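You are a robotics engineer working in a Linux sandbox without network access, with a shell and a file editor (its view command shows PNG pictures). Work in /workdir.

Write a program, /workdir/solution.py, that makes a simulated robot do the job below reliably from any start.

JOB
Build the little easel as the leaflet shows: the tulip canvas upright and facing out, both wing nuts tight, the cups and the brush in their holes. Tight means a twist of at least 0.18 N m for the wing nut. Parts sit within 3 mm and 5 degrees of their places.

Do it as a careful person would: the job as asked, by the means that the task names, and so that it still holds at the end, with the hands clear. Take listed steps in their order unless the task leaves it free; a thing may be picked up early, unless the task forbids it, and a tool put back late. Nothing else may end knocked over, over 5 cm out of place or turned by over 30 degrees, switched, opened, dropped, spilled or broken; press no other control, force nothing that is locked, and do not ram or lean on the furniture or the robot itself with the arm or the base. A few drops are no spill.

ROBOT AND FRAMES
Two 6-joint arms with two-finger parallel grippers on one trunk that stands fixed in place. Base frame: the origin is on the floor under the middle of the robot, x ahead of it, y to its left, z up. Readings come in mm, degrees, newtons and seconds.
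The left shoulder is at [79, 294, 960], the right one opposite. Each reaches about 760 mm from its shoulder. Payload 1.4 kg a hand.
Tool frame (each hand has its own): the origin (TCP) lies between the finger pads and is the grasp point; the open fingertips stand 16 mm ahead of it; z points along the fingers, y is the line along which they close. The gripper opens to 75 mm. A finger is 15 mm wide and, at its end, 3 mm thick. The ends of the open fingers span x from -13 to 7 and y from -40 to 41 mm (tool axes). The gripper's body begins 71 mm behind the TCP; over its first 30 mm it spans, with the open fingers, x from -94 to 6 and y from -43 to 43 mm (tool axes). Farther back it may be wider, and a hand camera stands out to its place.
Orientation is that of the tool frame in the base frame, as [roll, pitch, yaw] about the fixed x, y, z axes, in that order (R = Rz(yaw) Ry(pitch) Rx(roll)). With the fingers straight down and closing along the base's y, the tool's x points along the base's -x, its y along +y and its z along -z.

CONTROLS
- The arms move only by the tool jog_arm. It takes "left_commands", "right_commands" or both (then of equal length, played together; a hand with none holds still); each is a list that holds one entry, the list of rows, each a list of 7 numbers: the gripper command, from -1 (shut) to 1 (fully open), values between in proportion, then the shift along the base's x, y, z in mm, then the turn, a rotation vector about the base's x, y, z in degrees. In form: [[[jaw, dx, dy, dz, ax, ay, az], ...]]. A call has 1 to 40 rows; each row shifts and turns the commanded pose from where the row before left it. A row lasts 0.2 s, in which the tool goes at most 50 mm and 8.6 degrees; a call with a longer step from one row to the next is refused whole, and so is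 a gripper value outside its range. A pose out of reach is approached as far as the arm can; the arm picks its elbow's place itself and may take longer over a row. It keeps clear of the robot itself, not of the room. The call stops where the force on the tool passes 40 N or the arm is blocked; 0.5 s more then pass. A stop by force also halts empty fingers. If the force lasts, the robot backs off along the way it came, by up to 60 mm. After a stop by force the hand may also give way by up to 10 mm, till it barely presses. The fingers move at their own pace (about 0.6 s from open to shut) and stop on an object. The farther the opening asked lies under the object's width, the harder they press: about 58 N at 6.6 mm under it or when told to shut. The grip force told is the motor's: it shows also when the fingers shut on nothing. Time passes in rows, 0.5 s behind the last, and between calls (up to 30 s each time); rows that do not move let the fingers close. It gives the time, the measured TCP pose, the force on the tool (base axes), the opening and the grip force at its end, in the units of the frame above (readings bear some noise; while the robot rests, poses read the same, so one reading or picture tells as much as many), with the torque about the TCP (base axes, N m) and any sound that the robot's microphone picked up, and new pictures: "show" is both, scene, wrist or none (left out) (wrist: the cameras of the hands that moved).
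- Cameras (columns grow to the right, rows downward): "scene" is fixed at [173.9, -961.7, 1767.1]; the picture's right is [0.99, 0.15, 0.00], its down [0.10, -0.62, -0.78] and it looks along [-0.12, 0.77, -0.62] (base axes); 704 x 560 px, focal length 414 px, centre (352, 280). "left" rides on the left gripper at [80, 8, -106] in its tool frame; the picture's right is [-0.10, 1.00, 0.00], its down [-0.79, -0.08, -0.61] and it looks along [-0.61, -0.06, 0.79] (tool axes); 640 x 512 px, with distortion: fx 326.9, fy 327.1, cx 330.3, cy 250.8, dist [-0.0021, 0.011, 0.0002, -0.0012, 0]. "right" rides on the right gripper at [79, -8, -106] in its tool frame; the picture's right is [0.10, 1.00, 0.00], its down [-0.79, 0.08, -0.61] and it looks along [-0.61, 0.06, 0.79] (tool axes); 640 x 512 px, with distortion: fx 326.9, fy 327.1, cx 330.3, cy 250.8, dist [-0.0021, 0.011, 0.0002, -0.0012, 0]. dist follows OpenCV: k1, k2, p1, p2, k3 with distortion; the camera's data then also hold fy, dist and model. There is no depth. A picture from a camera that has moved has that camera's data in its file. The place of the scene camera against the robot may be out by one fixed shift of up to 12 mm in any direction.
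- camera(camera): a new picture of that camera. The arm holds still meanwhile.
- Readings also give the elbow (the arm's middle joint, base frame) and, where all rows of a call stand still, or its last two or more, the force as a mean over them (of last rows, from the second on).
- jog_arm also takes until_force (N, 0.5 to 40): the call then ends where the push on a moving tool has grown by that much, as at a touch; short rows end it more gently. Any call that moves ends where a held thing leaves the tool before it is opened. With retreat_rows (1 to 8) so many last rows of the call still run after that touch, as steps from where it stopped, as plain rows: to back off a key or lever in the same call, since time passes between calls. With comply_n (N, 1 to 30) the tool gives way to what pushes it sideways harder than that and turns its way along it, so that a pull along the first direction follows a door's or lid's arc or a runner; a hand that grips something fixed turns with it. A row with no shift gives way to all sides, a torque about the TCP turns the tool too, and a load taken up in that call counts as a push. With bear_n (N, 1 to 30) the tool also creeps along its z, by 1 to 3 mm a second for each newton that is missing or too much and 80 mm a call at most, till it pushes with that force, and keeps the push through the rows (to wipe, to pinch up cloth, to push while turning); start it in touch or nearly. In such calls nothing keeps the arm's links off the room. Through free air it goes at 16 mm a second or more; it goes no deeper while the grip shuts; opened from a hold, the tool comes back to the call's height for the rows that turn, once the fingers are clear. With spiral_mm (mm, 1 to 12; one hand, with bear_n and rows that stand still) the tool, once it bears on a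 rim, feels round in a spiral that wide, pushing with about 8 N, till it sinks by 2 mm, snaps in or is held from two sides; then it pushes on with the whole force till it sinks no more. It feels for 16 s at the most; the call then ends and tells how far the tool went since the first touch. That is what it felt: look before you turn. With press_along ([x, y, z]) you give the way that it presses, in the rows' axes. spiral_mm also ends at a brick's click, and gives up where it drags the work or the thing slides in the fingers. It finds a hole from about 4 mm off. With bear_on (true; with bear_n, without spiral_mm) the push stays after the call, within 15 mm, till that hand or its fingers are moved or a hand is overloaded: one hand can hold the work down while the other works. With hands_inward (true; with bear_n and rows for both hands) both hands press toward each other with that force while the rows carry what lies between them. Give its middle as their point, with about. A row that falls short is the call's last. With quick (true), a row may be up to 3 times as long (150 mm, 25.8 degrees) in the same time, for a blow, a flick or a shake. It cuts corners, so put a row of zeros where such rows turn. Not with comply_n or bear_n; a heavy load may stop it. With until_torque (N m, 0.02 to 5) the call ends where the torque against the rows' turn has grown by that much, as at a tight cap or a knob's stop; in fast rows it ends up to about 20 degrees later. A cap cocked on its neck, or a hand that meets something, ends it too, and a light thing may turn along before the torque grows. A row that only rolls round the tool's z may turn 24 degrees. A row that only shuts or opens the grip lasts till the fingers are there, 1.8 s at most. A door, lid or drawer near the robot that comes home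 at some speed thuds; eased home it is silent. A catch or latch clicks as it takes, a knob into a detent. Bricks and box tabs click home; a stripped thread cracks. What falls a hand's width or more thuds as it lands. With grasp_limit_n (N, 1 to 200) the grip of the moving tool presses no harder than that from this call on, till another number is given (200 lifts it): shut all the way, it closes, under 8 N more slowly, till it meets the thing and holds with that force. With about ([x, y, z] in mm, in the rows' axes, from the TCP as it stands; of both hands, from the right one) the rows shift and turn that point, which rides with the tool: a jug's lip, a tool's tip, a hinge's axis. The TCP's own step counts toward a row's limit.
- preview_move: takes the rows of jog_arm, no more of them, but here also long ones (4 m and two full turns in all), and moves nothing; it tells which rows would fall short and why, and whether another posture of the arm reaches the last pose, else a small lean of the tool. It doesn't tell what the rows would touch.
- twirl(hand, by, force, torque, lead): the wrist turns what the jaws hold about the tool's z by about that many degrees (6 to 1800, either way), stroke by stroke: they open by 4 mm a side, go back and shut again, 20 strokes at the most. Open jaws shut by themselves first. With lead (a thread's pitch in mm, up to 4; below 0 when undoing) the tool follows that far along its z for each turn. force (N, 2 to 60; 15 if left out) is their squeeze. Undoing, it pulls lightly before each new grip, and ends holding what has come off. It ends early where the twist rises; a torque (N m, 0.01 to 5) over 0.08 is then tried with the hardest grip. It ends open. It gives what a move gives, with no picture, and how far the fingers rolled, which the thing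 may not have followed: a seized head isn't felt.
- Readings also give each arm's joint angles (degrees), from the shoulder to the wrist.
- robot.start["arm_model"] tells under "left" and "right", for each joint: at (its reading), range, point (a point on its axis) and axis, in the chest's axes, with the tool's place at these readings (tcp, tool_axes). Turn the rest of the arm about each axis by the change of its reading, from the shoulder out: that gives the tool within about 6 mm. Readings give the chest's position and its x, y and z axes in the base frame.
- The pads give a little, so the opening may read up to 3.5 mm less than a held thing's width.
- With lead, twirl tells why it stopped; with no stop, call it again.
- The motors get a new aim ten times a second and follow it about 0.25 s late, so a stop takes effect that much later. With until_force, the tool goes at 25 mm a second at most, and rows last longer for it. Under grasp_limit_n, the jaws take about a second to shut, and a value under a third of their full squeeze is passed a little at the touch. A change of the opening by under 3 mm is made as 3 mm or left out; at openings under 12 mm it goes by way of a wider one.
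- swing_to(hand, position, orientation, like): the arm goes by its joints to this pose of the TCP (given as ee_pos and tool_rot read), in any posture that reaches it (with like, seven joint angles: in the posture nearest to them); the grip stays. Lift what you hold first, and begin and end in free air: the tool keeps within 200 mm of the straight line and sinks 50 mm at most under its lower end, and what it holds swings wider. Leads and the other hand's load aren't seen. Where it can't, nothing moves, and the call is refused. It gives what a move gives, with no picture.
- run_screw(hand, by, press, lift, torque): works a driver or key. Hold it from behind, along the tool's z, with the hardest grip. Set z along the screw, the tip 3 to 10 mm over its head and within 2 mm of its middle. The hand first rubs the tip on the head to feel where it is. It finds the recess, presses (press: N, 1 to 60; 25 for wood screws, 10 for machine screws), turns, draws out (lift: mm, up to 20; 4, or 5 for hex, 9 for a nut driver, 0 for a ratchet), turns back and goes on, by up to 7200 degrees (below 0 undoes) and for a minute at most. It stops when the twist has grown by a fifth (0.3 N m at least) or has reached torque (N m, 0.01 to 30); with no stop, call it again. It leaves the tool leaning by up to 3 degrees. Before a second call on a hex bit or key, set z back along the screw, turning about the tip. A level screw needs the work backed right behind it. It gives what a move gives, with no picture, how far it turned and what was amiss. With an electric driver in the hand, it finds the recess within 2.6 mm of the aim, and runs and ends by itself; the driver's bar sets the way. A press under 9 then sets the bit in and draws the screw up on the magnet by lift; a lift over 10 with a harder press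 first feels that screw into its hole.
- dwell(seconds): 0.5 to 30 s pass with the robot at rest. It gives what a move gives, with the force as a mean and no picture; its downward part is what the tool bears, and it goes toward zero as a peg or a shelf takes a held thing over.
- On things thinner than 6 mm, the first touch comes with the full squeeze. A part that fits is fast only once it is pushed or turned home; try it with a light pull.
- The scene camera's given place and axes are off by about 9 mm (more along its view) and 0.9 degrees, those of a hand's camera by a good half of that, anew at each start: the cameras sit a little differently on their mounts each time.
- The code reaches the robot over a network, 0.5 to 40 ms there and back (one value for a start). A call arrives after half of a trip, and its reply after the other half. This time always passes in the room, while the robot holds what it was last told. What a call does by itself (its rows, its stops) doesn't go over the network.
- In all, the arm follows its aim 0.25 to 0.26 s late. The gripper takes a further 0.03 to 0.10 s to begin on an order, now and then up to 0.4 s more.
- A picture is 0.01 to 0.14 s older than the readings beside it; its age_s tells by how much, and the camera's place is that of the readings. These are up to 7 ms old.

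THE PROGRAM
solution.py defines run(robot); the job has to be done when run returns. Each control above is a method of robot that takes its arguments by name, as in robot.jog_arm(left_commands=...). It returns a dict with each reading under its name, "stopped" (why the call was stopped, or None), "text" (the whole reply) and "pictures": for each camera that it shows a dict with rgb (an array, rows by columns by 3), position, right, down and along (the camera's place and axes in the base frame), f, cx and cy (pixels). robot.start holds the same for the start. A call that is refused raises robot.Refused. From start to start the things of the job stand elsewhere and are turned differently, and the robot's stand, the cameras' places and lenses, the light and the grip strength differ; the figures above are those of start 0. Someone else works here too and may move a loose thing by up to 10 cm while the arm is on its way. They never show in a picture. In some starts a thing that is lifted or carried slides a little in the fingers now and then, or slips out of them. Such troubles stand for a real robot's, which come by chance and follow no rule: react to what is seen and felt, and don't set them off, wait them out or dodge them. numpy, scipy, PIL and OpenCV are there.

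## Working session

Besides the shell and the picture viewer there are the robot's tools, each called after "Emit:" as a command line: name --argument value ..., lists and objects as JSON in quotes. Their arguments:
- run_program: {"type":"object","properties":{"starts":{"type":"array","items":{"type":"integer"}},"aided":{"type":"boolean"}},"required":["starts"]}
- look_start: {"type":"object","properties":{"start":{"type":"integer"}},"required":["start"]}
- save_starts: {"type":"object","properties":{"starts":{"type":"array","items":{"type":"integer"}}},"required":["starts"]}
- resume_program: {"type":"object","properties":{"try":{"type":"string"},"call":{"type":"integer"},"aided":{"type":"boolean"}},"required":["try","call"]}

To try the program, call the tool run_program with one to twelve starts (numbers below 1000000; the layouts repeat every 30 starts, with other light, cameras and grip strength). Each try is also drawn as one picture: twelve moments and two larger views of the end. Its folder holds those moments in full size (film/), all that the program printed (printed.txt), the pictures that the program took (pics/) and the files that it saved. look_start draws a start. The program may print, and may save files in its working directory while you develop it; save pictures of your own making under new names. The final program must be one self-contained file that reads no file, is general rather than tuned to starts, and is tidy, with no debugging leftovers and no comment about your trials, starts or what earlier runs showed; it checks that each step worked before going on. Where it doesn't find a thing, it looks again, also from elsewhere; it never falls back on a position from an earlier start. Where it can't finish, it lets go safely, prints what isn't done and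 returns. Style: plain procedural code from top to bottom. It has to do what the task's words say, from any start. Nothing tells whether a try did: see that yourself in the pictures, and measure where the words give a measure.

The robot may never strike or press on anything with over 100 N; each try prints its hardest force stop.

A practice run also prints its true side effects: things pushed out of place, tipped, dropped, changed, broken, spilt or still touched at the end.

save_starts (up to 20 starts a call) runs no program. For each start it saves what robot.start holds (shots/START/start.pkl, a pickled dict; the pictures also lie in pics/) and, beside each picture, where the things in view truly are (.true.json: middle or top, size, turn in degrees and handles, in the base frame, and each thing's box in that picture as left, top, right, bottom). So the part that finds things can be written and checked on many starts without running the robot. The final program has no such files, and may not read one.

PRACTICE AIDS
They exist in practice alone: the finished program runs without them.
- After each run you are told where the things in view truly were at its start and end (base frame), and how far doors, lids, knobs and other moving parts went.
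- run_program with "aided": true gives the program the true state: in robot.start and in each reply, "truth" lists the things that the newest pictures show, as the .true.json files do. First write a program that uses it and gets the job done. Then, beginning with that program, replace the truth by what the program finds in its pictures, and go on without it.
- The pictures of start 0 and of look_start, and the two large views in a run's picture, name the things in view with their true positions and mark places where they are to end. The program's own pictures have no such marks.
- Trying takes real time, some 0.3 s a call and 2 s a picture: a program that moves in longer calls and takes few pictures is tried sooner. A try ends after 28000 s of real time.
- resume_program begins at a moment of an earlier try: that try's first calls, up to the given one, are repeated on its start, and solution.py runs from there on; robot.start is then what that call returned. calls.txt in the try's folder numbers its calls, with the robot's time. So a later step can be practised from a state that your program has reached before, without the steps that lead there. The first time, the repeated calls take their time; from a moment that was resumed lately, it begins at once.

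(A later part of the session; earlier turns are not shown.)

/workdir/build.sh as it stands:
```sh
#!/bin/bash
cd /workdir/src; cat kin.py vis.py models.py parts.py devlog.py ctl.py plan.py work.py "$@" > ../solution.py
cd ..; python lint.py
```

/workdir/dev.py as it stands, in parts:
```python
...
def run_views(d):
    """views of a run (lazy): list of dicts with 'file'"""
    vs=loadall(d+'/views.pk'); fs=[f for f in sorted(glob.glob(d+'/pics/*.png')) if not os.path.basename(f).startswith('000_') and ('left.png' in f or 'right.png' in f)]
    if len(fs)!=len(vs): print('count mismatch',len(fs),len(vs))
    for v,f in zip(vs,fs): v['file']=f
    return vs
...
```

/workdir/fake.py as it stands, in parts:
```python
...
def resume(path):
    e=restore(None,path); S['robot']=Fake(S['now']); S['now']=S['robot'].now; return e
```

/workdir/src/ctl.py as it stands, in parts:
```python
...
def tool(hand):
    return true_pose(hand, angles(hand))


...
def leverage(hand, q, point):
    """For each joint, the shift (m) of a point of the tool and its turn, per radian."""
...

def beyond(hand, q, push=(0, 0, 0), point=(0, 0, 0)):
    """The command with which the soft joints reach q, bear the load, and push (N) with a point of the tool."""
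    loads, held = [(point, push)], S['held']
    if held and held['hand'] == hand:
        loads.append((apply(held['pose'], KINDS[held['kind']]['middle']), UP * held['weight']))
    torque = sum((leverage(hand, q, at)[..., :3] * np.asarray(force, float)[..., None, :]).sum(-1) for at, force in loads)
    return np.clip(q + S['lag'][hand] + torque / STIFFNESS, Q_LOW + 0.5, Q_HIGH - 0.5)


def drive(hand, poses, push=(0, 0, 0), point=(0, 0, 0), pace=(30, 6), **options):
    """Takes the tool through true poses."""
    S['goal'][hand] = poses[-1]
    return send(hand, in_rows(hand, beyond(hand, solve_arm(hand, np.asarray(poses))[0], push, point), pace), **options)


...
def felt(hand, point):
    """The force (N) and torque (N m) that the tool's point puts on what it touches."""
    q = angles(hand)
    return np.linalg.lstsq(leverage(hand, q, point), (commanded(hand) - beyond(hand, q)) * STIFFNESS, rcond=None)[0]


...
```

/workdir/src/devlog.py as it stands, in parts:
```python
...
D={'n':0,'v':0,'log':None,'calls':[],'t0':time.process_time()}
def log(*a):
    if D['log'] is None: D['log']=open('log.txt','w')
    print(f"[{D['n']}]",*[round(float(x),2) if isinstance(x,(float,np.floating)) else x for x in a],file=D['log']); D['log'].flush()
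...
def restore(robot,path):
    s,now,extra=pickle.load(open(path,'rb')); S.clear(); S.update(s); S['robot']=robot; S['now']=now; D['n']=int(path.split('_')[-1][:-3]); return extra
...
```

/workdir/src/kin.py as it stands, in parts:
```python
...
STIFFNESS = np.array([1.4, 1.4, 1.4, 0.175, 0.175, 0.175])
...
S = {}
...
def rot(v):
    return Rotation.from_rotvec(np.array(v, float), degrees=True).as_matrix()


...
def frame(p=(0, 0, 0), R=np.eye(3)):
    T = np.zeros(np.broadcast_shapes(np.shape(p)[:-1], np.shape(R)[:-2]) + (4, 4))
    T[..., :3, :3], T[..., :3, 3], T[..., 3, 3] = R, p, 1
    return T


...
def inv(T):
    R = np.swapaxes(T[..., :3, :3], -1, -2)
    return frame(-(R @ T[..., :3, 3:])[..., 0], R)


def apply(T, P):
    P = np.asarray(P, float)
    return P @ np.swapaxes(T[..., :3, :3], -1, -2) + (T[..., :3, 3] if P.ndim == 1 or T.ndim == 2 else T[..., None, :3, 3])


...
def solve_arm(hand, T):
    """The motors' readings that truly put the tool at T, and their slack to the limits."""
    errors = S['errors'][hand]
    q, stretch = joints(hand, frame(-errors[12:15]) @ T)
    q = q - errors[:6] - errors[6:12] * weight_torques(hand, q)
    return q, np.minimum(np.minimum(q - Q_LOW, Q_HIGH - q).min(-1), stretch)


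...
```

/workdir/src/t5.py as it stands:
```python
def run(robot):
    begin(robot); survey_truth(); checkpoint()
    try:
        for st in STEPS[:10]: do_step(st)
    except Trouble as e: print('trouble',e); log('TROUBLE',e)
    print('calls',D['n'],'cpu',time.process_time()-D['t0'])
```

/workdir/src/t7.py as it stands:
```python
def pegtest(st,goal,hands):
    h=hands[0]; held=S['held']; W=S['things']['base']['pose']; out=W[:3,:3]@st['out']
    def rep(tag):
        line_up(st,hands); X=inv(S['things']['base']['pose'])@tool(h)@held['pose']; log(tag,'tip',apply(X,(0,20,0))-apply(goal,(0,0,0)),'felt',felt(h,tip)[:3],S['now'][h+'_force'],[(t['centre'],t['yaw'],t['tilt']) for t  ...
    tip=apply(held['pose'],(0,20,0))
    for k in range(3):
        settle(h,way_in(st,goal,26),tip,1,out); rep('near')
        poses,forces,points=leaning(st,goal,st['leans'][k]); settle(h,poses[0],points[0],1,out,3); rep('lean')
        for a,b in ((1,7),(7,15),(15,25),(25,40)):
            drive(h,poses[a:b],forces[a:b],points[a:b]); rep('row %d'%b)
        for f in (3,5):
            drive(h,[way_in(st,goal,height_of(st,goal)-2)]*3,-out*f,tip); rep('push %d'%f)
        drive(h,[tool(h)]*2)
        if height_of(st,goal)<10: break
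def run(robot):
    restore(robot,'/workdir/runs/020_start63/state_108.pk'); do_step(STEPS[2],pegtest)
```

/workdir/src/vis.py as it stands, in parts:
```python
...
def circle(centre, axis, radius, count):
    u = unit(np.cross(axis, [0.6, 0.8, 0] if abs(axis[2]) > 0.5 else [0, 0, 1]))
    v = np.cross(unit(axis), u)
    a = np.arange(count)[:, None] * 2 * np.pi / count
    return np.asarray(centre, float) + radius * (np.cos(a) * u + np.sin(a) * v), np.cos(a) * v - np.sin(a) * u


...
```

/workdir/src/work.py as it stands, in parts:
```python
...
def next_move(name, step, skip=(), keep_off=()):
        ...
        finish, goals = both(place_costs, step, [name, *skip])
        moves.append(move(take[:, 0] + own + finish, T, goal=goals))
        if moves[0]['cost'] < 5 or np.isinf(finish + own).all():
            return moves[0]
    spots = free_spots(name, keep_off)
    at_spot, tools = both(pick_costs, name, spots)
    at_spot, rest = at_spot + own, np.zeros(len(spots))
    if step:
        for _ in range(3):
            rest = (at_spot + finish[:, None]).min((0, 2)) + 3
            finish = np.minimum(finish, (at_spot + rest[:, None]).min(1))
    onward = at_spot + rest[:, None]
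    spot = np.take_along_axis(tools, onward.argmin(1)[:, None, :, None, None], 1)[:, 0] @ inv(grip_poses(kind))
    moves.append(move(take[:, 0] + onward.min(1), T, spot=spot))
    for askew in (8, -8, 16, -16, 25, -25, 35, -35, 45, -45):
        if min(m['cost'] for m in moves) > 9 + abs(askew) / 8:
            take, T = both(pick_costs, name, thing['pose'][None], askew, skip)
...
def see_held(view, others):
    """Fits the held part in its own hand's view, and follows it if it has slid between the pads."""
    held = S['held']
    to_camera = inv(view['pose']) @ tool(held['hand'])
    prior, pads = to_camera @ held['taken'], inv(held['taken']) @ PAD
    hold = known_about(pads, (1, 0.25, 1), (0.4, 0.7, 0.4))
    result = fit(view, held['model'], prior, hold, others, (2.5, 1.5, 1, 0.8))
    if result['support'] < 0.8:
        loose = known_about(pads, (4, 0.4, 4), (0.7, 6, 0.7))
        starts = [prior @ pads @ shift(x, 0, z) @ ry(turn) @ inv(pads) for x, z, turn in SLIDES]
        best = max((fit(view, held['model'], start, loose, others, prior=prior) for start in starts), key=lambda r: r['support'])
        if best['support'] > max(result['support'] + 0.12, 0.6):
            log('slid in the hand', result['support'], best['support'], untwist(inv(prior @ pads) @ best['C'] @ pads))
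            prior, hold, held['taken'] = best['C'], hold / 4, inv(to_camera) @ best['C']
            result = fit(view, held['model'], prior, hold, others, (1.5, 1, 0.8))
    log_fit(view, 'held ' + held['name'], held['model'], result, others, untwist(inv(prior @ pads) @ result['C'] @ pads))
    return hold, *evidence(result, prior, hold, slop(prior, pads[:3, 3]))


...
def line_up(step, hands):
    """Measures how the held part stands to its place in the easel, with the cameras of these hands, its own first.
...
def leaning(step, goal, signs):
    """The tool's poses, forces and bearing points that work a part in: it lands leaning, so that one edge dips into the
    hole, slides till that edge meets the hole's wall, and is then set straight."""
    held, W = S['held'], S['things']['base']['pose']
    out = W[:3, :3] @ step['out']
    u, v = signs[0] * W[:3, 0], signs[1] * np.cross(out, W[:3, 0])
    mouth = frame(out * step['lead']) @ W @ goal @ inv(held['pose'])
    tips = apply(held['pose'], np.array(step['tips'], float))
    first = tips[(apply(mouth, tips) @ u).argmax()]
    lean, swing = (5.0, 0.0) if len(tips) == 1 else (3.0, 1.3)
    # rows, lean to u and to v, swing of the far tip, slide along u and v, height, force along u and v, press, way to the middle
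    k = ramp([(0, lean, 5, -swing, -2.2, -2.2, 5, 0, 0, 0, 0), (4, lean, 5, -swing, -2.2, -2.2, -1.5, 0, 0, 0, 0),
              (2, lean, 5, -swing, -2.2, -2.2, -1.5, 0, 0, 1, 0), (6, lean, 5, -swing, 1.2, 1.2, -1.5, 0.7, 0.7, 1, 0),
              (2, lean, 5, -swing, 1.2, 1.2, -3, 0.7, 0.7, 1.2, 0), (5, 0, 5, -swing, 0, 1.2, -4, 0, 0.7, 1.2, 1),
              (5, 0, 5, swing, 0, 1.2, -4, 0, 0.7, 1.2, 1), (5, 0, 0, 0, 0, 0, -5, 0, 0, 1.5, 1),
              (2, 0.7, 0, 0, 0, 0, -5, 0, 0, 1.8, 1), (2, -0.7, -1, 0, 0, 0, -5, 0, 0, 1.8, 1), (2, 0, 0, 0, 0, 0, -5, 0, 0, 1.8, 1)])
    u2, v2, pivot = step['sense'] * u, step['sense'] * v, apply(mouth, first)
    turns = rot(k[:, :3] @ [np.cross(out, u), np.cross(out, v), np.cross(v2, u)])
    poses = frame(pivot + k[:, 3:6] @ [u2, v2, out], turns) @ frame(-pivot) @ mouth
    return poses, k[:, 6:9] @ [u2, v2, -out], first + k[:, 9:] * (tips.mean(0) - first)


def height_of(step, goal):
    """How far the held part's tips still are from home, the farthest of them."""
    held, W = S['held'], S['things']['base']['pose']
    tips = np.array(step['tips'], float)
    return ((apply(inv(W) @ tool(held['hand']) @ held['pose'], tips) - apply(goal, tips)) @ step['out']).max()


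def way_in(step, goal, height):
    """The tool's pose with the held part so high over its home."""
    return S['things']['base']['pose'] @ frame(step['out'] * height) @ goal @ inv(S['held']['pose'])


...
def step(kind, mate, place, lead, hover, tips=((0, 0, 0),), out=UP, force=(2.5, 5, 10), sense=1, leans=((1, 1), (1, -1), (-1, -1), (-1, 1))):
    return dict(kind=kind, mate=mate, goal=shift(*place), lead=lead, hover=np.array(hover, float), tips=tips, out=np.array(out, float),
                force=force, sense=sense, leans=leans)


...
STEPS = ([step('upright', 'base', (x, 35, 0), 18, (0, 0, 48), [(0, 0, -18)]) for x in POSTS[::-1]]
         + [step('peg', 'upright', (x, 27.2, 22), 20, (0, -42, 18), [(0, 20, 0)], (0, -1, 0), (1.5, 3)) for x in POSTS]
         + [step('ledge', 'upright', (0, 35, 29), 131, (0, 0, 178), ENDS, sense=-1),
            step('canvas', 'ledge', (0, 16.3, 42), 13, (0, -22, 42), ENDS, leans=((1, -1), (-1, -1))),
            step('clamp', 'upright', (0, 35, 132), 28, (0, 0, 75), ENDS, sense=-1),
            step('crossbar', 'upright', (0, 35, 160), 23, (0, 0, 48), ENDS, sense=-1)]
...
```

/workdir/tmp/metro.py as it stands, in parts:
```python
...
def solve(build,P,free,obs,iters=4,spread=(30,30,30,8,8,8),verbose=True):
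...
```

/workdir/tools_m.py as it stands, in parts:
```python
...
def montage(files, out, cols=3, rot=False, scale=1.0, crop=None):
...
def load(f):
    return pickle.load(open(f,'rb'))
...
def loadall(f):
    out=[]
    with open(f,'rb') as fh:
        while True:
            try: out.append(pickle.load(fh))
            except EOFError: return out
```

```bash
cd /workdir; grep -v "fit \|settle" runs/022*/log.txt | cut -c1-200 | awk '!/line_up/ || NR<8'
```

```text
[108] === MOVE peg 1 left 2.81 0.0 True
[117] gripped peg 1 12.7 50.7 [ 0.25  0.08 -0.26]
[120] watch 25 [0.85 0.96] [ 350.68 -106.56  855.26]
[122] line_up [-0.41 -1.82  0.82  0.17  0.18 -0.12 -0.03 -0.97 -0.32 -0.95  0.02 -0.03] [0.44 0.73 0.34 0.57 0.48 0.61]
[128] line_up [ 0.48  0.39  0.61 -0.06  0.15 -0.1   0.02 -0.15 -0.22 -0.42  0.03 -0.06] [0.37 0.66 0.3  0.6  0.52 0.62]
[128] near tip [ 1.44 -2.17  1.03] felt [-0.56  0.76 -0.19] [-0.2, 1.1, 0.7] [([443.0, -29.0, 753.0], -92.0, 0), ([450.0, 25.0, 788.0], -92.0, 1)]
[133] line_up [ 1.75 -0.11  0.28  0.06  0.06  0.02 -0.03 -0.16 -0.2  -0.24  0.02  0.01] [0.36 0.69 0.28 0.57 0.54 0.59]
[133] lean tip [-1.71 -6.23 -3.21] felt [-0.3   0.52 -0.06] [-1.6, 1.3, 0.6] [([443.0, -29.0, 753.0], -92.0, 0), ([446.0, 26.0, 786.0], -87.0, 5)]
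[136] slid in the hand 0.64 0.85 [ 1.    0.08 -0.02  0.02  5.73  0.04]
[136] row 7 tip [-1.46 -2.56 -6.57] felt [ 2.34 -1.78 -0.2 ] [-1.5, 1.0, 0.2] [([443.0, -29.0, 753.0], -92.0, 0), ([451.0, 26.0, 786.0], -87.0, 5)]
[139] row 15 tip [-0.52 -2.26 -5.74] felt [ 2.61 -3.48  0.7 ] [-1.7, 1.9, -0.1] [([443.0, -29.0, 753.0], -92.0, 0), ([452.0, 24.0, 788.0], -87.0, 5)]
[142] row 25 tip [ 0.24 -2.08 -7.31] felt [-0.    2.84  1.9 ] [-2.3, -1.3, 0.1] [([443.0, -29.0, 753.0], -92.0, 0), ([452.0, 25.0, 786.0], -92.0, 5)]
[145] row 40 tip [ 0.44 -1.22 -9.88] felt [1.86 0.16 0.8 ] [-4.3, 0.5, 1.0] [([443.0, -29.0, 753.0], -92.0, 0), ([452.0, 25.0, 782.0], -92.0, 0)]
[148] push 3 tip [-0.55 -0.93 -7.72] felt [-0.51  1.52  2.48] [-1.6, -0.2, -0.2] [([444.0, -29.0, 753.0], -92.0, 0), ([452.0, 26.0, 783.0], -92.0, 5)]
[151] easel moved [ 1.96  2.19 -0.73]
[151] push 5 tip [-2.28  3.24 -2.22] felt [0.37 1.12 3.13] [-0.7, -0.3, -1.8] [([446.0, -28.0, 753.0], -93.0, 0), ([458.0, 26.0, 788.0], -92.0, 6)]
[158] near tip [ -2.1  -10.72   1.14] felt [ 0.53 -0.82  0.02] [1.1, 1.0, -1.4] [([445.0, -28.0, 753.0], -93.0, 0), ([450.0, 29.0, 790.0], -92.0, 6)]
[162] lean tip [-2.33 -0.52  2.2 ] felt [ 0.95 -1.1  -1.77] [-0.7, 1.0, 1.2] [([445.0, -28.0, 753.0], -93.0, 0), ([455.0, 27.0, 790.0], -88.0, 11)]
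[165] row 7 tip [-0.4   1.01 -2.14] felt [ 4.07 -1.43  0.12] [-3.4, 3.3, 2.4] [([445.0, -28.0, 753.0], -93.0, 0), ([457.0, 26.0, 786.0], -88.0, 11)]
[168] row 15 tip [ 0.11  2.31 -2.96] felt [ 5.87 -4.84 -3.32] [-3.8, 3.4, 3.4] [([445.0, -28.0, 753.0], -93.0, 0), ([458.0, 24.0, 785.0], -88.0, 11)]
[171] row 25 tip [ 0.34  2.6  -2.84] felt [ 6.53 -1.45 -0.72] [-4.4, 0.2, 1.6] [([445.0, -28.0, 753.0], -93.0, 0), ([458.0, 26.0, 785.0], -92.0, 12)]
[174] row 40 tip [ 0.2   3.9  -4.28] felt [ 5.28 -2.   -1.4 ] [-3.5, 0.4, 0.7] [([446.0, -28.0, 753.0], -93.0, 0), ([460.0, 26.0, 787.0], -93.0, 6)]
[177] push 3 tip [ 0.29  3.61 -2.94] felt [2.37 2.06 2.44] [-2.0, -0.6, -1.1] [([446.0, -28.0, 753.0], -93.0, 0), ([460.0, 26.0, 787.0], -93.0, 6)]
[180] push 5 tip [-2.67  6.43 -3.05] felt [4.81 0.8  2.46] [-4.2, -0.5, -1.5] [([447.0, -28.0, 753.0], -93.0, 0), ([461.0, 27.0, 788.0], -93.0, 6)]
[187] easel moved [-4.72  2.37  1.95]
[187] near tip [-0.    2.5  -3.36] felt [-0.19  0.21  0.22] [0.3, 1.8, -2.4] [([442.0, -25.0, 753.0], -91.0, 0), ([450.0, 31.0, 788.0], -92.0, 6)]
[192] easel moved [-2.69  1.51  1.46]
[192] lean tip [ 6.43 -2.65  8.86] felt [ 1.06 -0.26 -1.4 ] [-0.1, -0.2, -2.7] [([439.0, -24.0, 753.0], -89.0, 0), ([441.0, 27.0, 796.0], -96.0, 12)]
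[195] row 7 tip [ 8.31 -1.15  6.54] felt [ 3.46 -2.21 -3.64] [-2.7, 0.8, -0.4] [([439.0, -24.0, 753.0], -89.0, 0), ([446.0, 25.0, 795.0], -96.0, 11)]
[198] row 15 tip [-0.07  0.43 -1.78] felt [ 2.18 -0.05 -3.77] [-2.3, 0.6, 1.0] [([439.0, -24.0, 753.0], -89.0, 0), ([446.0, 34.0, 787.0], -96.0, 11)]
[201] row 25 tip [-0.12  2.97 -2.67] felt [ 2.12 -2.89 -3.31] [-2.2, 0.8, 1.0] [([439.0, -24.0, 753.0], -89.0, 0), ([448.0, 32.0, 786.0], -91.0, 10)]
[204] row 40 tip [ 0.41  2.88 -2.86] felt [ 0.16  0.54 -0.5 ] [-2.0, 0.3, -1.6] [([439.0, -24.0, 753.0], -89.0, 0), ([449.0, 31.0, 787.0], -91.0, 5)]
[207] push 3 tip [ 0.11  3.23 -3.9 ] felt [ 2.12 -0.82  0.1 ] [-2.4, 0.4, -0.6] [([439.0, -24.0, 753.0], -89.0, 0), ([449.0, 31.0, 788.0], -90.0, 5)]
[210] easel moved [ 2.08  1.12 -0.68]
[210] push 5 tip [-0.35  3.8  -2.6 ] felt [ 3.61 -2.19  0.43] [-2.8, 0.6, -1.6] [([440.0, -23.0, 753.0], -90.0, 0), ([451.0, 32.0, 789.0], -90.0, 5)]
```

```bash
cd /workdir; python - <<'EOF'
exec(open('/workdir/dev.py').read())
d='runs/022_start63'; fs=loadall(d+'/fits.pk'); vs={v['n']:v for v in run_views(d)}; ims=[]
print(sorted(vs)[:8], os.listdir(d+'/pics')[:5])
for n in (127,132,135,128,133,136):
    if n not in vs: continue
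    im=cv2.imread(vs[n]['file']); own=[f for f in fs if f['n']==n and 'peg' in f['name']]; print(n,[(f['name'],round(f['support'],2)) for f in own])
    a=np.vstack([f['uv'] for f in own]); c=a.mean(0).astype(int)-35
    im=(255*(im[c[1]:c[1]+70,c[0]:c[0]+70]/255.)**.55).astype(np.uint8); sc=6; im=cv2.resize(im,None,fx=sc,fy=sc,interpolation=cv2.INTER_CUBIC)
    for u,v in (a-c+0.5)*sc-0.5: cv2.circle(im,(int(u*8),int(v*8)),8,(255,255,0),-1,cv2.LINE_AA,3)
    ims.append(np.ascontiguousarray(im[::-1,::-1]))
montage(ims,'tmp/a.png',3)
EOF
```

```text
[111, 121, 122, 127, 128, 132, 133, 135] ['180_left.json', '164_left.png', '240_right.png', '170_left.json', '219_right.json']
127 [('held peg 1', np.float64(0.96))]
132 [('held peg 1', np.float64(0.83))]
135 [('held peg 1', np.float64(0.85))]
128 [('peg 1', np.float64(0.52))]
133 [('peg 1', np.float64(0.65))]
136 [('peg 1', np.float64(0.53))]
```

View /workdir/tmp/a.png

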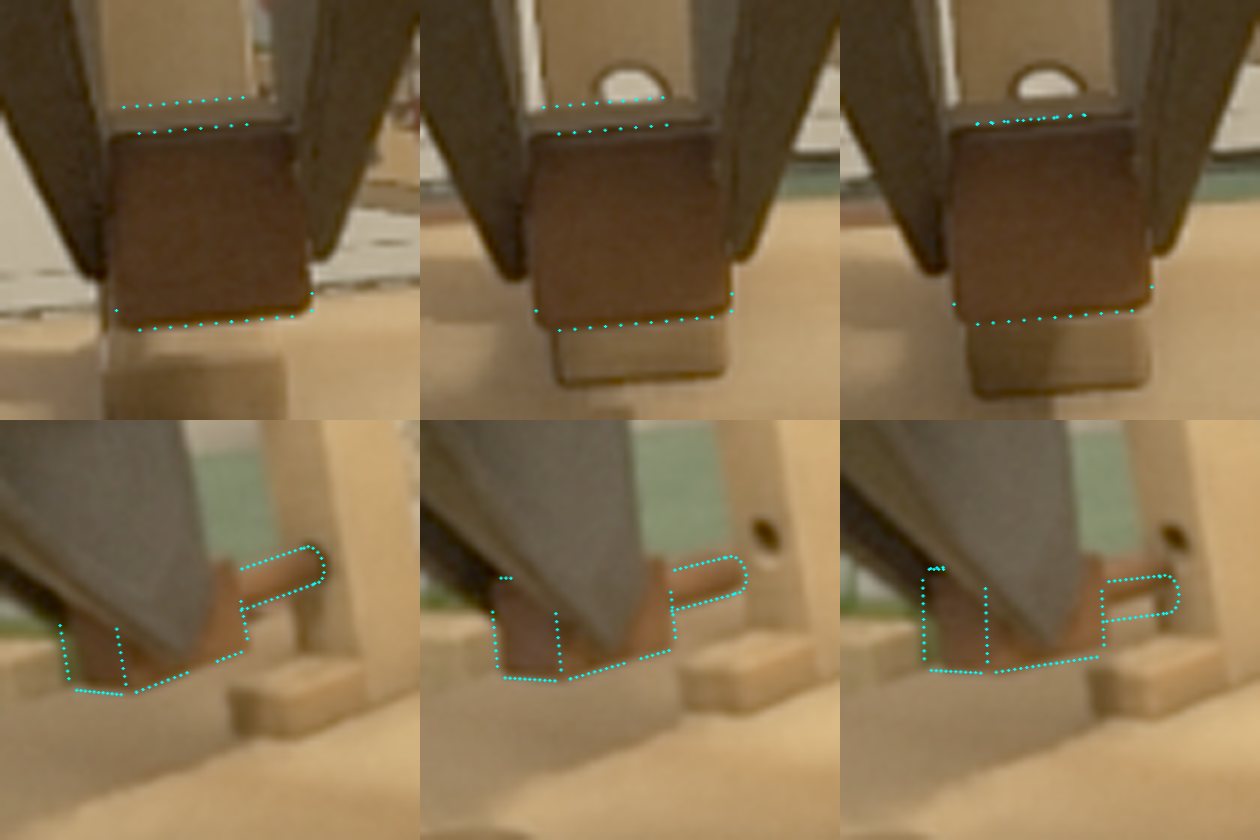

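```bash
cd /workdir; python - <<'EOF'
s=open('src/work.py').read()
s=s.replace("    if result['support'] < 0.8:\n        loose","    if result['support'] < (0.5 if result['count'] < 80 else 0.75):\n        loose")
s=s.replace("if best['support'] > max(result['support'] + 0.12, 0.6):","if best['support'] > max(result['support'] + 0.15, 0.65):")
s=s.replace("    u2, v2, pivot = step['sense']","    k[:, 5] = np.maximum(k[:, 5], -0.9 / stiffness(held['hand'], mouth, first, out))\n    u2, v2, pivot = step['sense']")
open('src/work.py','w').write(s)
s=open('src/ctl.py').read()
s=s.replace("def beyond(",'''def stiffness(hand, T, point, way):
    """The force (N) for each mm that a point of the tool, held in line, is commanded beyond a stop."""
    J = leverage(hand, solve_arm(hand, T)[0], point)[:, :3]
    return way @ np.linalg.solve(1000 * J.T @ (np.radians(1 / STIFFNESS)[:, None] * J), way)


def beyond(''')
open('src/ctl.py','w').write(s)
EOF
cat > tmp/t.py <<'EOF'
exec(open('/workdir/fake.py').read())
for f,k in(('123',2),('67',0),('233',4),('276',5)):
    e=resume('runs/020_start63/state_%s.pk'%f); st=STEPS[k]; held=S['held']; h=held['hand']; T=way_in(st,e['goal'],st['lead']); tip=apply(held['pose'],np.mean(st['tips'],0))
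    J=leverage(h,solve_arm(h,T)[0],tip)[:,:3]; C=1000*J.T@(np.radians(1/STIFFNESS)[:,None]*J); print(st['kind'],h); print(np.hstack([C,np.linalg.inv(C)]))
EOF
python tmp/t.py
sed -i 's/for a,b in ((1,7),(7,15),(15,25),(25,40))/for a,b in ((1,15),(15,40))/; s/for f in (3,5)/for f in (2.5,4)/; s/height_of(st,goal)-2)/height_of(st,goal)-1)/; s/range(3)/range(4)/' src/t7.py; ./build.sh dev2.py t7.py
```

```text
peg left
[[ 4.42 -0.13  4.39  0.75 -0.17 -0.54]
 [-0.13  8.21 -2.82 -0.17  0.18  0.18]
 [ 4.39 -2.82  7.09 -0.54  0.18  0.54]]
upright left
[[12.25  0.62  4.01  0.12 -0.1  -0.11]
 [ 0.62  5.18 -3.93 -0.1   0.39  0.24]
 [ 4.01 -3.93  7.91 -0.11  0.24  0.3 ]]
ledge right
[[ 7.83 -1.16  1.49  0.15  0.09 -0.07]
 [-1.16  4.54  3.19  0.09  0.37 -0.18]
 [ 1.49  3.19  7.33 -0.07 -0.18  0.23]]
canvas left
[[12.2  -0.86  2.9   0.1  -0.01 -0.06]
 [-0.86  9.75 -3.16 -0.01  0.13  0.09]
 [ 2.9  -3.16  5.05 -0.06  0.09  0.29]]
```

Emit:
resume_program --try "020_start63" --call 108 --aided true

```text
start 63: the program ran to its end; ended at 287 s after 108 calls; force stops 0; side effects: hframe peg0 is still touched; picture: runs/023_start63/film.png
truly, at the start (base frame, mm): easel base middle [443.0, -30.0, 753.0], turned -92.0 degrees; canvas ledge middle [437.0, -279.0, 753.0], turned 79.0 degrees; tulip canvas middle [525.0, 210.0, 790.0], turned -90.0 degrees; canvas clamp middle [593.0, 126.0, 746.0], turned 76.0 degrees; easel crossbar middle [580.0, -169.0, 746.0], turned -71.0 degrees; red paintbrush middle [515.0, -230.0, 809.0], turned -90.0 degrees; easel upright middle [347.0, 257.0, 748.0], turned 94.0 degrees; ledge peg middle [445.0, 149.0, 747.0], turned -40.0 degrees; washer middle [515.0, -285.0, 757.0], turned -90.0 degrees; dipper cup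 middle [279.0, -216.0, 761.0], turned 87.0 degrees; easel upright middle [249.0, 245.0, 748.0], turned 89.0 degrees; ledge peg middle [596.0, -57.0, 747.0], turned -142.0 degrees; washer middle [515.0, -330.0, 757.0], turned -90.0 degrees; dipper cup middle [350.0, -314.0, 761.0], turned 113.0 degrees; wing nut middle [275.0, -273.0, 748.0], turned 11.0 degrees; wing nut middle [323.0, 77.0, 748.0], turned -180.0 degrees
truly, at the end (base frame, mm): easel base middle [443.0, -28.0, 753.0], turned -91.0 degrees; canvas ledge middle [437.0, -279.0, 753.0], turned 79.0 degrees; tulip canvas middle [525.0, 210.0, 790.0], turned -90.0 degrees; canvas clamp middle [593.0, 126.0, 746.0], turned 76.0 degrees; easel crossbar middle [580.0, -169.0, 746.0], turned -71.0 degrees; red paintbrush middle [515.0, -230.0, 809.0], turned -90.0 degrees; easel upright middle [476.0, -84.0, 848.0], turned 89.0 degrees; ledge peg middle [453.0, 28.0, 790.0], turned -91.0 degrees; easel upright middle [481.0, 29.0, 850.0], turned 89.0 degrees; ledge peg middle [596.0, -57.0, 747.0], turned -142.0 degrees; wing nut middle [323.0, 77.0, 748.0], turned -180.0 degrees; leaflet middle [754.0, 34.0, 873.0], turned -91.0 degrees
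```

```bash
cd /workdir; grep -v "fit \|settle\|line_up" runs/023*/log.txt | cut -c1-200
```

```text
[108] === MOVE peg 1 left 2.81 0.0 True
[117] gripped peg 1 12.7 50.9 [-0.42  0.5  -0.75]
[120] watch 25 [0.86 0.96] [ 350.68 -106.56  855.26]
[126] near tip [ 1.26 -3.85 -0.32] felt [ 0.16  0.47 -0.66] [-1.7, 0.0, 0.3] [([443.0, -29.0, 753.0], -92.0, 0), ([448.0, 25.0, 787.0], -91.0, 1)]
[131] lean tip [-1.3  -4.64 -1.85] felt [-0.03 -0.07 -0.22] [-0.6, -0.1, 0.3] [([443.0, -29.0, 753.0], -92.0, 0), ([448.0, 26.0, 788.0], -87.0, 4)]
[134] row 15 tip [-2.02 -1.89 -3.24] felt [-0.84  0.96  1.38] [-2.3, 0.8, 0.3] [([443.0, -29.0, 753.0], -92.0, 0), ([452.0, 26.0, 787.0], -86.0, 5)]
[137] row 40 tip [-0.82 -1.32 -4.71] felt [0.29 1.2  1.67] [-4.6, 3.2, 0.4] [([443.0, -29.0, 753.0], -92.0, 0), ([452.0, 27.0, 783.0], -92.0, 0)]
[140] push 2 tip [-0.96 -1.25 -4.57] felt [0.09 2.59 2.31] [-3.3, 1.6, -0.2] [([443.0, -29.0, 753.0], -92.0, 0), ([452.0, 27.0, 784.0], -92.0, 0)]
[143] push 4 tip [-0.96 -1.32 -4.16] felt [0.45 3.79 2.24] [-4.7, -0.2, 4.2] [([444.0, -29.0, 753.0], -92.0, 0), ([453.0, 26.0, 784.0], -92.0, 0)]
[150] near tip [-4.06 -3.05 -0.63] felt [ 0.5  -0.85  0.15] [1.3, 0.5, -0.8] [([444.0, -29.0, 753.0], -92.0, 0), ([450.0, 30.0, 787.0], -92.0, 1)]
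[155] lean tip [-2.47 -5.62  4.2 ] felt [ 0.46 -0.07 -0.48] [0.4, 0.3, 1.1] [([444.0, -29.0, 753.0], -92.0, 0), ([448.0, 27.0, 790.0], -86.0, 6)]
[158] row 15 tip [0.79 0.49 0.61] felt [ 2.32 -1.98 -1.1 ] [-1.9, 1.9, 1.2] [([444.0, -29.0, 753.0], -92.0, 0), ([454.0, 23.0, 786.0], -87.0, 6)]
[161] row 40 tip [ 0.72  1.14 -0.37] felt [-0.6   1.43  0.62] [-2.1, 1.2, 0.3] [([444.0, -29.0, 753.0], -92.0, 0), ([456.0, 25.0, 788.0], -92.0, 1)]
[164] push 2 tip [0.74 1.66 0.1 ] felt [ 3.42 -0.18  1.06] [-3.6, 0.9, -0.3] [([444.0, -29.0, 753.0], -92.0, 0), ([456.0, 25.0, 789.0], -92.0, 1)]
[167] push 4 tip [0.4  3.83 1.4 ] felt [ 4.5  -0.78  1.23] [-3.4, 1.2, 0.4] [([444.0, -29.0, 753.0], -92.0, 0), ([459.0, 25.0, 789.0], -92.0, 1)]
[174] easel moved [-1.91  1.84  0.55]
[174] near tip [-0.12  4.35  1.22] felt [-0.8   1.    0.31] [0.8, 1.7, -0.6] [([443.0, -28.0, 753.0], -92.0, 0), ([453.0, 28.0, 789.0], -91.0, 1)]
[179] lean tip [ 1.77 -8.18  2.15] felt [ 0.16  1.39 -1.19] [1.7, -2.7, -1.5] [([442.0, -28.0, 753.0], -91.0, 0), ([442.0, 28.0, 788.0], -96.0, 5)]
[182] row 15 tip [-4.18 -1.83  0.98] felt [ 2.39 -0.84 -3.31] [0.6, -0.3, 0.6] [([442.0, -28.0, 753.0], -91.0, 0), ([449.0, 34.0, 786.0], -96.0, 6)]
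[185] row 40 tip [ 1.71 -0.29  3.01] felt [ 1.43  0.6  -1.86] [-1.2, -1.7, 0.0] [([442.0, -28.0, 753.0], -91.0, 0), ([451.0, 26.0, 791.0], -91.0, 1)]
[188] push 2 tip [ 1.6  -0.76  3.27] felt [ 5.3  -1.7  -1.18] [-2.9, 0.6, -1.1] [([442.0, -28.0, 753.0], -91.0, 0), ([451.0, 26.0, 792.0], -91.0, 1)]
[191] push 4 tip [ 1.58 -1.02  3.45] felt [ 7.35 -1.71 -1.14] [-5.1, -0.2, -0.1] [([443.0, -28.0, 753.0], -91.0, 0), ([451.0, 26.0, 792.0], -91.0, 1)]
[198] near tip [-2.12 -3.26  2.17] felt [ 1.01  0.08 -0.53] [-1.0, 1.1, -0.5] [([443.0, -28.0, 753.0], -91.0, 0), ([447.0, 29.0, 790.0], -91.0, 0)]
[203] lean tip [ 2.88 -6.   -4.09] felt [-0.43  0.46  0.52] [0.1, 0.3, -0.9] [([443.0, -28.0, 753.0], -91.0, 0), ([445.0, 26.0, 785.0], -96.0, 4)]
[206] row 15 tip [1.03 0.74 1.4 ] felt [-0.33  2.33 -0.5 ] [-0.8, -0.5, -2.5] [([443.0, -28.0, 753.0], -91.0, 0), ([451.0, 28.0, 792.0], -96.0, 4)]
[209] row 40 tip [-0.37  1.74  0.84] felt [ 2.1  -1.03 -1.08] [-2.4, 0.0, -0.7] [([443.0, -28.0, 753.0], -91.0, 0), ([453.0, 28.0, 789.0], -91.0, 1)]
[212] push 2 tip [-0.29  1.79 -0.1 ] felt [ 3.02  0.6  -1.12] [-2.9, 0.7, -1.4] [([443.0, -28.0, 753.0], -91.0, 0), ([453.0, 28.0, 790.0], -91.0, 0)]
[215] push 4 tip [-0.51  2.58  1.25] felt [ 2.34  1.96 -0.62] [-2.1, 0.3, -1.4] [([443.0, -28.0, 753.0], -91.0, 0), ([454.0, 28.0, 790.0], -91.0, 0)]
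```

```bash
cd /workdir; cat > zoom.py <<'EOF'
exec(open('/workdir/dev.py').read())
a=sys.argv[1:]; d=sorted(glob.glob('runs/'+a[0]+'*'))[0]; key=a[1]; opt=dict(x.split('=') for x in a[2:] if '=' in x); r=int(opt.get('r',40)); sc=int(opt.get('size',400))/2/r
fs=loadall(d+'/fits.pk'); vs={v['n']:v for v in run_views(d)}; ims=[]
for n in [int(x) for x in a[2:] if '=' not in x]:
    im=cv2.imread(vs[n]['file']); own=[f for f in fs if f['n']==n and key in f['name']] or own
    p=np.vstack([f['uv'] for f in own]); c=np.clip(p.mean(0).astype(int)-r,0,[640-2*r,512-2*r])
    im=(255*(im[c[1]:c[1]+2*r,c[0]:c[0]+2*r]/255.)**float(opt.get('g',.65))).astype(np.uint8); im=cv2.resize(im,None,fx=sc,fy=sc,interpolation=cv2.INTER_CUBIC)
    if int(opt.get('dots',0)):
        for u,v in (p-c+0.5)*sc-0.5: cv2.circle(im,(int(u*8),int(v*8)),8,(255,255,0),-1,cv2.LINE_AA,3)
    im=np.ascontiguousarray(im[::-1,::-1]); cv2.putText(im,str(n),(3,14),0,0.5,(0,255,255),1); ims.append(im)
montage(ims,'tmp/a.png',int(opt.get('cols',3)))
EOF
python zoom.py 023 peg 137 161 167 174 209 215 r=36
```

```text
(no output)
```

View /workdir/tmp/a.png

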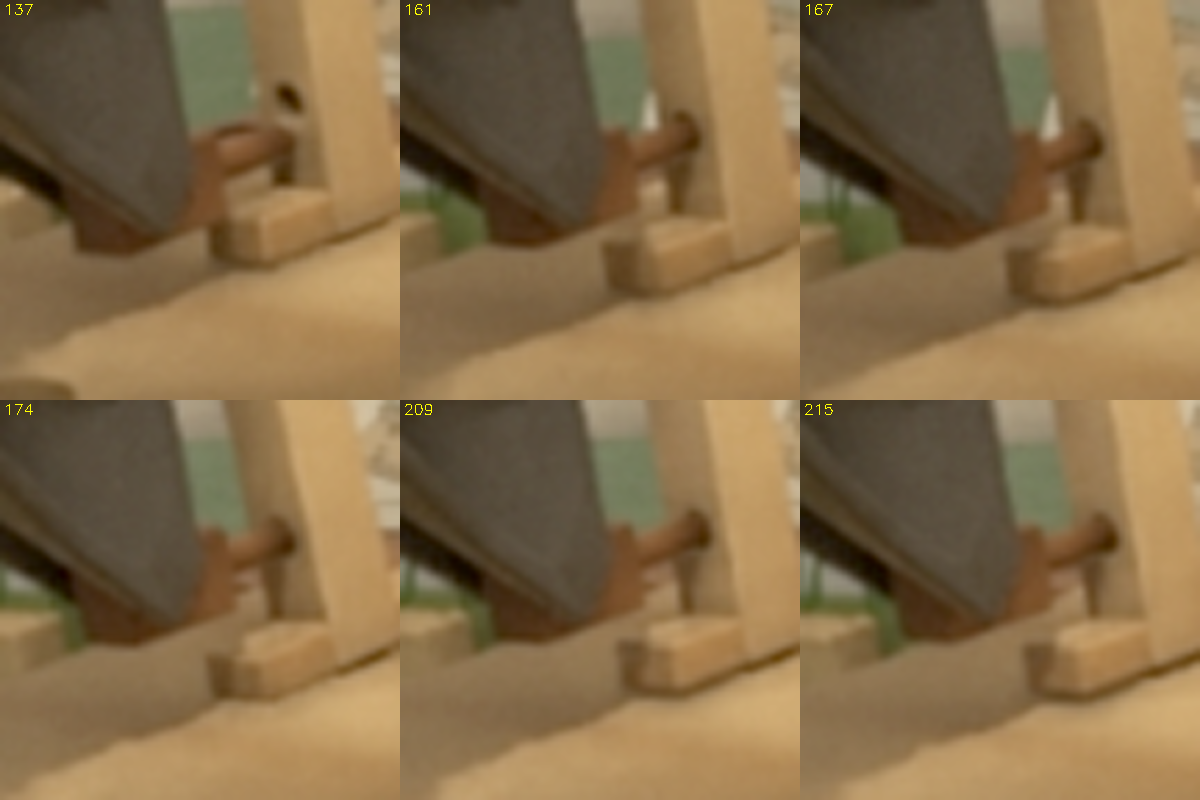

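```bash
cd /workdir; sed -n '1p;160,163p' runs/023_start63/calls.txt; ls runs/023_start63/*.pk; cat >> src/devlog.py <<'EOF'
def restore_at(robot,run,n):
    import glob
    d=glob.glob('/workdir/runs/'+run+'*')[0]; k=max(k for k in [int(f.split('_')[-1][:-3]) for f in glob.glob(d+'/state_*.pk')] if k<=n); extra=restore(robot,d+'/state_%d.pk'%k); D['n']=n
    with open(d+'/calls.pk','rb') as f:
        while f.peek(1):
            c=pickle.load(f)
            if k<c['n']<=n: S['now']=c['now']; h=c['hand']; S['aim'][h]=c['aims'][-1]; S['jaw'][h]=c['jaw']; S['goal'][h]=tool(h)
    return extra
EOF
cat > src/t7.py <<'EOF'
def run(robot):
    e=restore_at(robot,'023',161); st=STEPS[2]; goal=e['goal']; hands=e['hands']
    h=hands[0]; held=S['held']; W=S['things']['base']['pose']; out=W[:3,:3]@st['out']
    def rep(tag):
        line_up(st,hands); X=inv(S['things']['base']['pose'])@tool(h)@held['pose']; log(tag,'tip',apply(X,(0,20,0))-apply(goal,(0,0,0)),'felt',felt(h,tip)[:3],S['now'][h+'_force'],[(t['centre'],t['yaw'],t['tilt']) for t in D['truth'] if t['name'] in('easel base','ledge peg') and t['centre'][2]>750 or t['name']=='easel upright' and t['centre'][1]>0])
    tip=apply(held['pose'],(0,20,0)); rep('start')
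    for f,amp in ((2,2),(2,4),(3,4),(3,4),(4,4),(4,4),(5,4),(5,4)):
        T=way_in(st,goal,height_of(st,goal)-1); a=np.arange(1,25)*np.pi/6
        turns=rot(np.stack([np.cos(a),np.sin(a)],1)@[W[:3,0],np.cross(out,W[:3,0])]*amp*np.sin(np.linspace(.2,np.pi,24))[:,None]**.5)
        drive(h,frame(apply(T,tip),turns)@frame(-apply(T,tip))@T,-out*f,tip); rep('wiggle %d %d'%(f,amp))
EOF
sed -i 's/np.sin(np.linspace(.2,np.pi,24))/np.sin(np.linspace(.2,3.1415,24))/' src/t7.py; ./build.sh dev2.py t7.py
```

```text
1 3.0 s jog_arm
160 245.3 s camera
161 245.3 s camera
162 246.7 s jog_arm
163 246.7 s camera
runs/023_start63/calls.pk
runs/023_start63/fits.pk
runs/023_start63/state_122.pk
runs/023_start63/views.pk
```

Emit:
resume_program --try "023_start63" --call 161 --aided true

```text
start 63: the program ran to its end; ended at 291 s after 26 calls; force stops 0; side effects: hframe peg0 is still touched; picture: runs/024_start63/film.png
truly, at the start (base frame, mm): easel base middle [443.0, -30.0, 753.0], turned -92.0 degrees; canvas ledge middle [437.0, -279.0, 753.0], turned 79.0 degrees; tulip canvas middle [525.0, 210.0, 790.0], turned -90.0 degrees; canvas clamp middle [593.0, 126.0, 746.0], turned 76.0 degrees; easel crossbar middle [580.0, -169.0, 746.0], turned -71.0 degrees; red paintbrush middle [515.0, -230.0, 809.0], turned -90.0 degrees; easel upright middle [347.0, 257.0, 748.0], turned 94.0 degrees; ledge peg middle [445.0, 149.0, 747.0], turned -40.0 degrees; washer middle [515.0, -285.0, 757.0], turned -90.0 degrees; dipper cup middle [279.0, -216.0, 761.0], turned 87.0 degrees; easel upright middle [249.0, 245.0, 748.0], turned 89.0 degrees; ledge peg middle [596.0, -57.0, 747.0], turned -142.0 degrees; washer middle [515.0, -330.0, 757.0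], turned -90.0 degrees; dipper cup middle [350.0, -314.0, 761.0], turned 113.0 degrees; wing nut middle [275.0, -273.0, 748.0], turned 11.0 degrees; wing nut middle [323.0, 77.0, 748.0], turned -180.0 degrees
truly, at the end (base frame, mm): easel base middle [459.0, -27.0, 753.0], turned -97.0 degrees; canvas ledge middle [437.0, -279.0, 753.0], turned 79.0 degrees; tulip canvas middle [525.0, 210.0, 790.0], turned -90.0 degrees; canvas clamp middle [595.0, 125.0, 746.0], turned 77.0 degrees; easel crossbar middle [580.0, -169.0, 746.0], turned -71.0 degrees; easel upright middle [486.0, -86.0, 848.0], turned 82.0 degrees; ledge peg middle [484.0, 25.0, 793.0], turned -95.0 degrees; easel upright middle [503.0, 25.0, 854.0], turned 83.0 degrees; ledge peg middle [596.0, -57.0, 747.0], turned -142.0 degrees; wing nut middle [323.0, 77.0, 748.0], turned -180.0 degrees; leaflet middle [754.0, 34.0, 873.0], turned -91.0 degrees
```

```bash
cd /workdir; grep -v "fit \|settle\|line_up" runs/024*/log.txt | sed 's/\.0\b//g' | cut -c1-220
```

```text
[163] start tip [ 0.73  1.08 -0.43] felt [-1.2   1.46 -0.77] [-2.1, 1.2, 0.3] [([444, -29, 753], -92, 0), ([456, 25, 788], -92, 1), ([484, 23, 849], 88, 2)]
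[166] wiggle 2 2 tip [ 0.54  3.17 -0.61] felt [ 4.23 -4.78  0.76] [-1.7, 0, -0.8] [([444, -29, 753], -92, 0), ([457, 25, 789], -92, 1), ([484, 24, 849], 88, 2)]
[169] wiggle 2 4 tip [-0.04  5.38  1.59] felt [ 1.73 -1.95 -0.61] [-3.2, 2.6, 0] [([444, -29, 753], -92, 0), ([459, 26, 790], -92, 1), ([484, 26, 850], 88, 2)]
[172] wiggle 3 4 tip [-0.03  7.31  1.77] felt [ 6.19 -5.87 -0.26] [0, -0.5, -3] [([444, -29, 753], -92, 0), ([461, 26, 789], -92, 1), ([485, 26, 850], 88, 2)]
[175] wiggle 3 4 tip [0.04 8.16 1.66] felt [ 5.96 -5.21 -0.07] [-2.3, -0.3, 0.4] [([444, -29, 753], -92, 0), ([462, 26, 789], -92, 1), ([485, 25, 849], 88, 2)]
[178] easel moved [ 2.33  1.86 -0.81]
[178] wiggle 4 4 tip [-0.35  9.84  1.58] felt [ 6.71 -5.82  0.71] [-2.4, 2.2, -0.6] [([446, -29, 753], -93, 0), ([466, 26, 789], -92, 1), ([487, 26, 850], 87, 2)]
[181] easel moved [ 1.81  0.34 -0.65]
[181] wiggle 4 4 tip [-0.45 10.79  1.51] felt [ 6.   -5.47  0.17] [-3.7, 1.6, -0.5] [([448, -28, 753], -94, 0), ([469, 26, 789], -93, 1), ([489, 26, 850], 87, 2)]
[184] easel moved [ 5.21  0.81 -1.76]
[184] wiggle 5 4 tip [-0.98 11.69  3.06] felt [ 4.04 -2.72  0.6 ] [-3.8, 1.4, -0.2] [([453, -28, 753], -95, 0), ([476, 26, 792], -93, 1), ([495, 26, 852], 86, 2)]
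[187] easel moved [ 5.68  0.62 -2.  ]
[187] wiggle 5 4 tip [-0.85 11.97  6.63] felt [ 4.03 -2.45  0.72] [-2.6, 1.1, -1] [([459, -27, 753], -97, 0), ([484, 25, 793], -95, 2), ([503, 25, 854], 83, 2)]
```

```bash
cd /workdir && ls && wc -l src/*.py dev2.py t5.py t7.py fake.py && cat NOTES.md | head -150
```

```text
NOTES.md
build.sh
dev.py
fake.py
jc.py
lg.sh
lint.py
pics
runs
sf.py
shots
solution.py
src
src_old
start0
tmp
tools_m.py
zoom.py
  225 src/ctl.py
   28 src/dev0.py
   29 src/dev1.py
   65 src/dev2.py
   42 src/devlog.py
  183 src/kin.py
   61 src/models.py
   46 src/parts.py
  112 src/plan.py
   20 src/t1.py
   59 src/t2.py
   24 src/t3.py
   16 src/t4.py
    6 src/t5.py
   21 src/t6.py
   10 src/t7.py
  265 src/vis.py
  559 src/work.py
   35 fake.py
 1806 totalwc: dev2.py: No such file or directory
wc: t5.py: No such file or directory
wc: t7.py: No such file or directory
```

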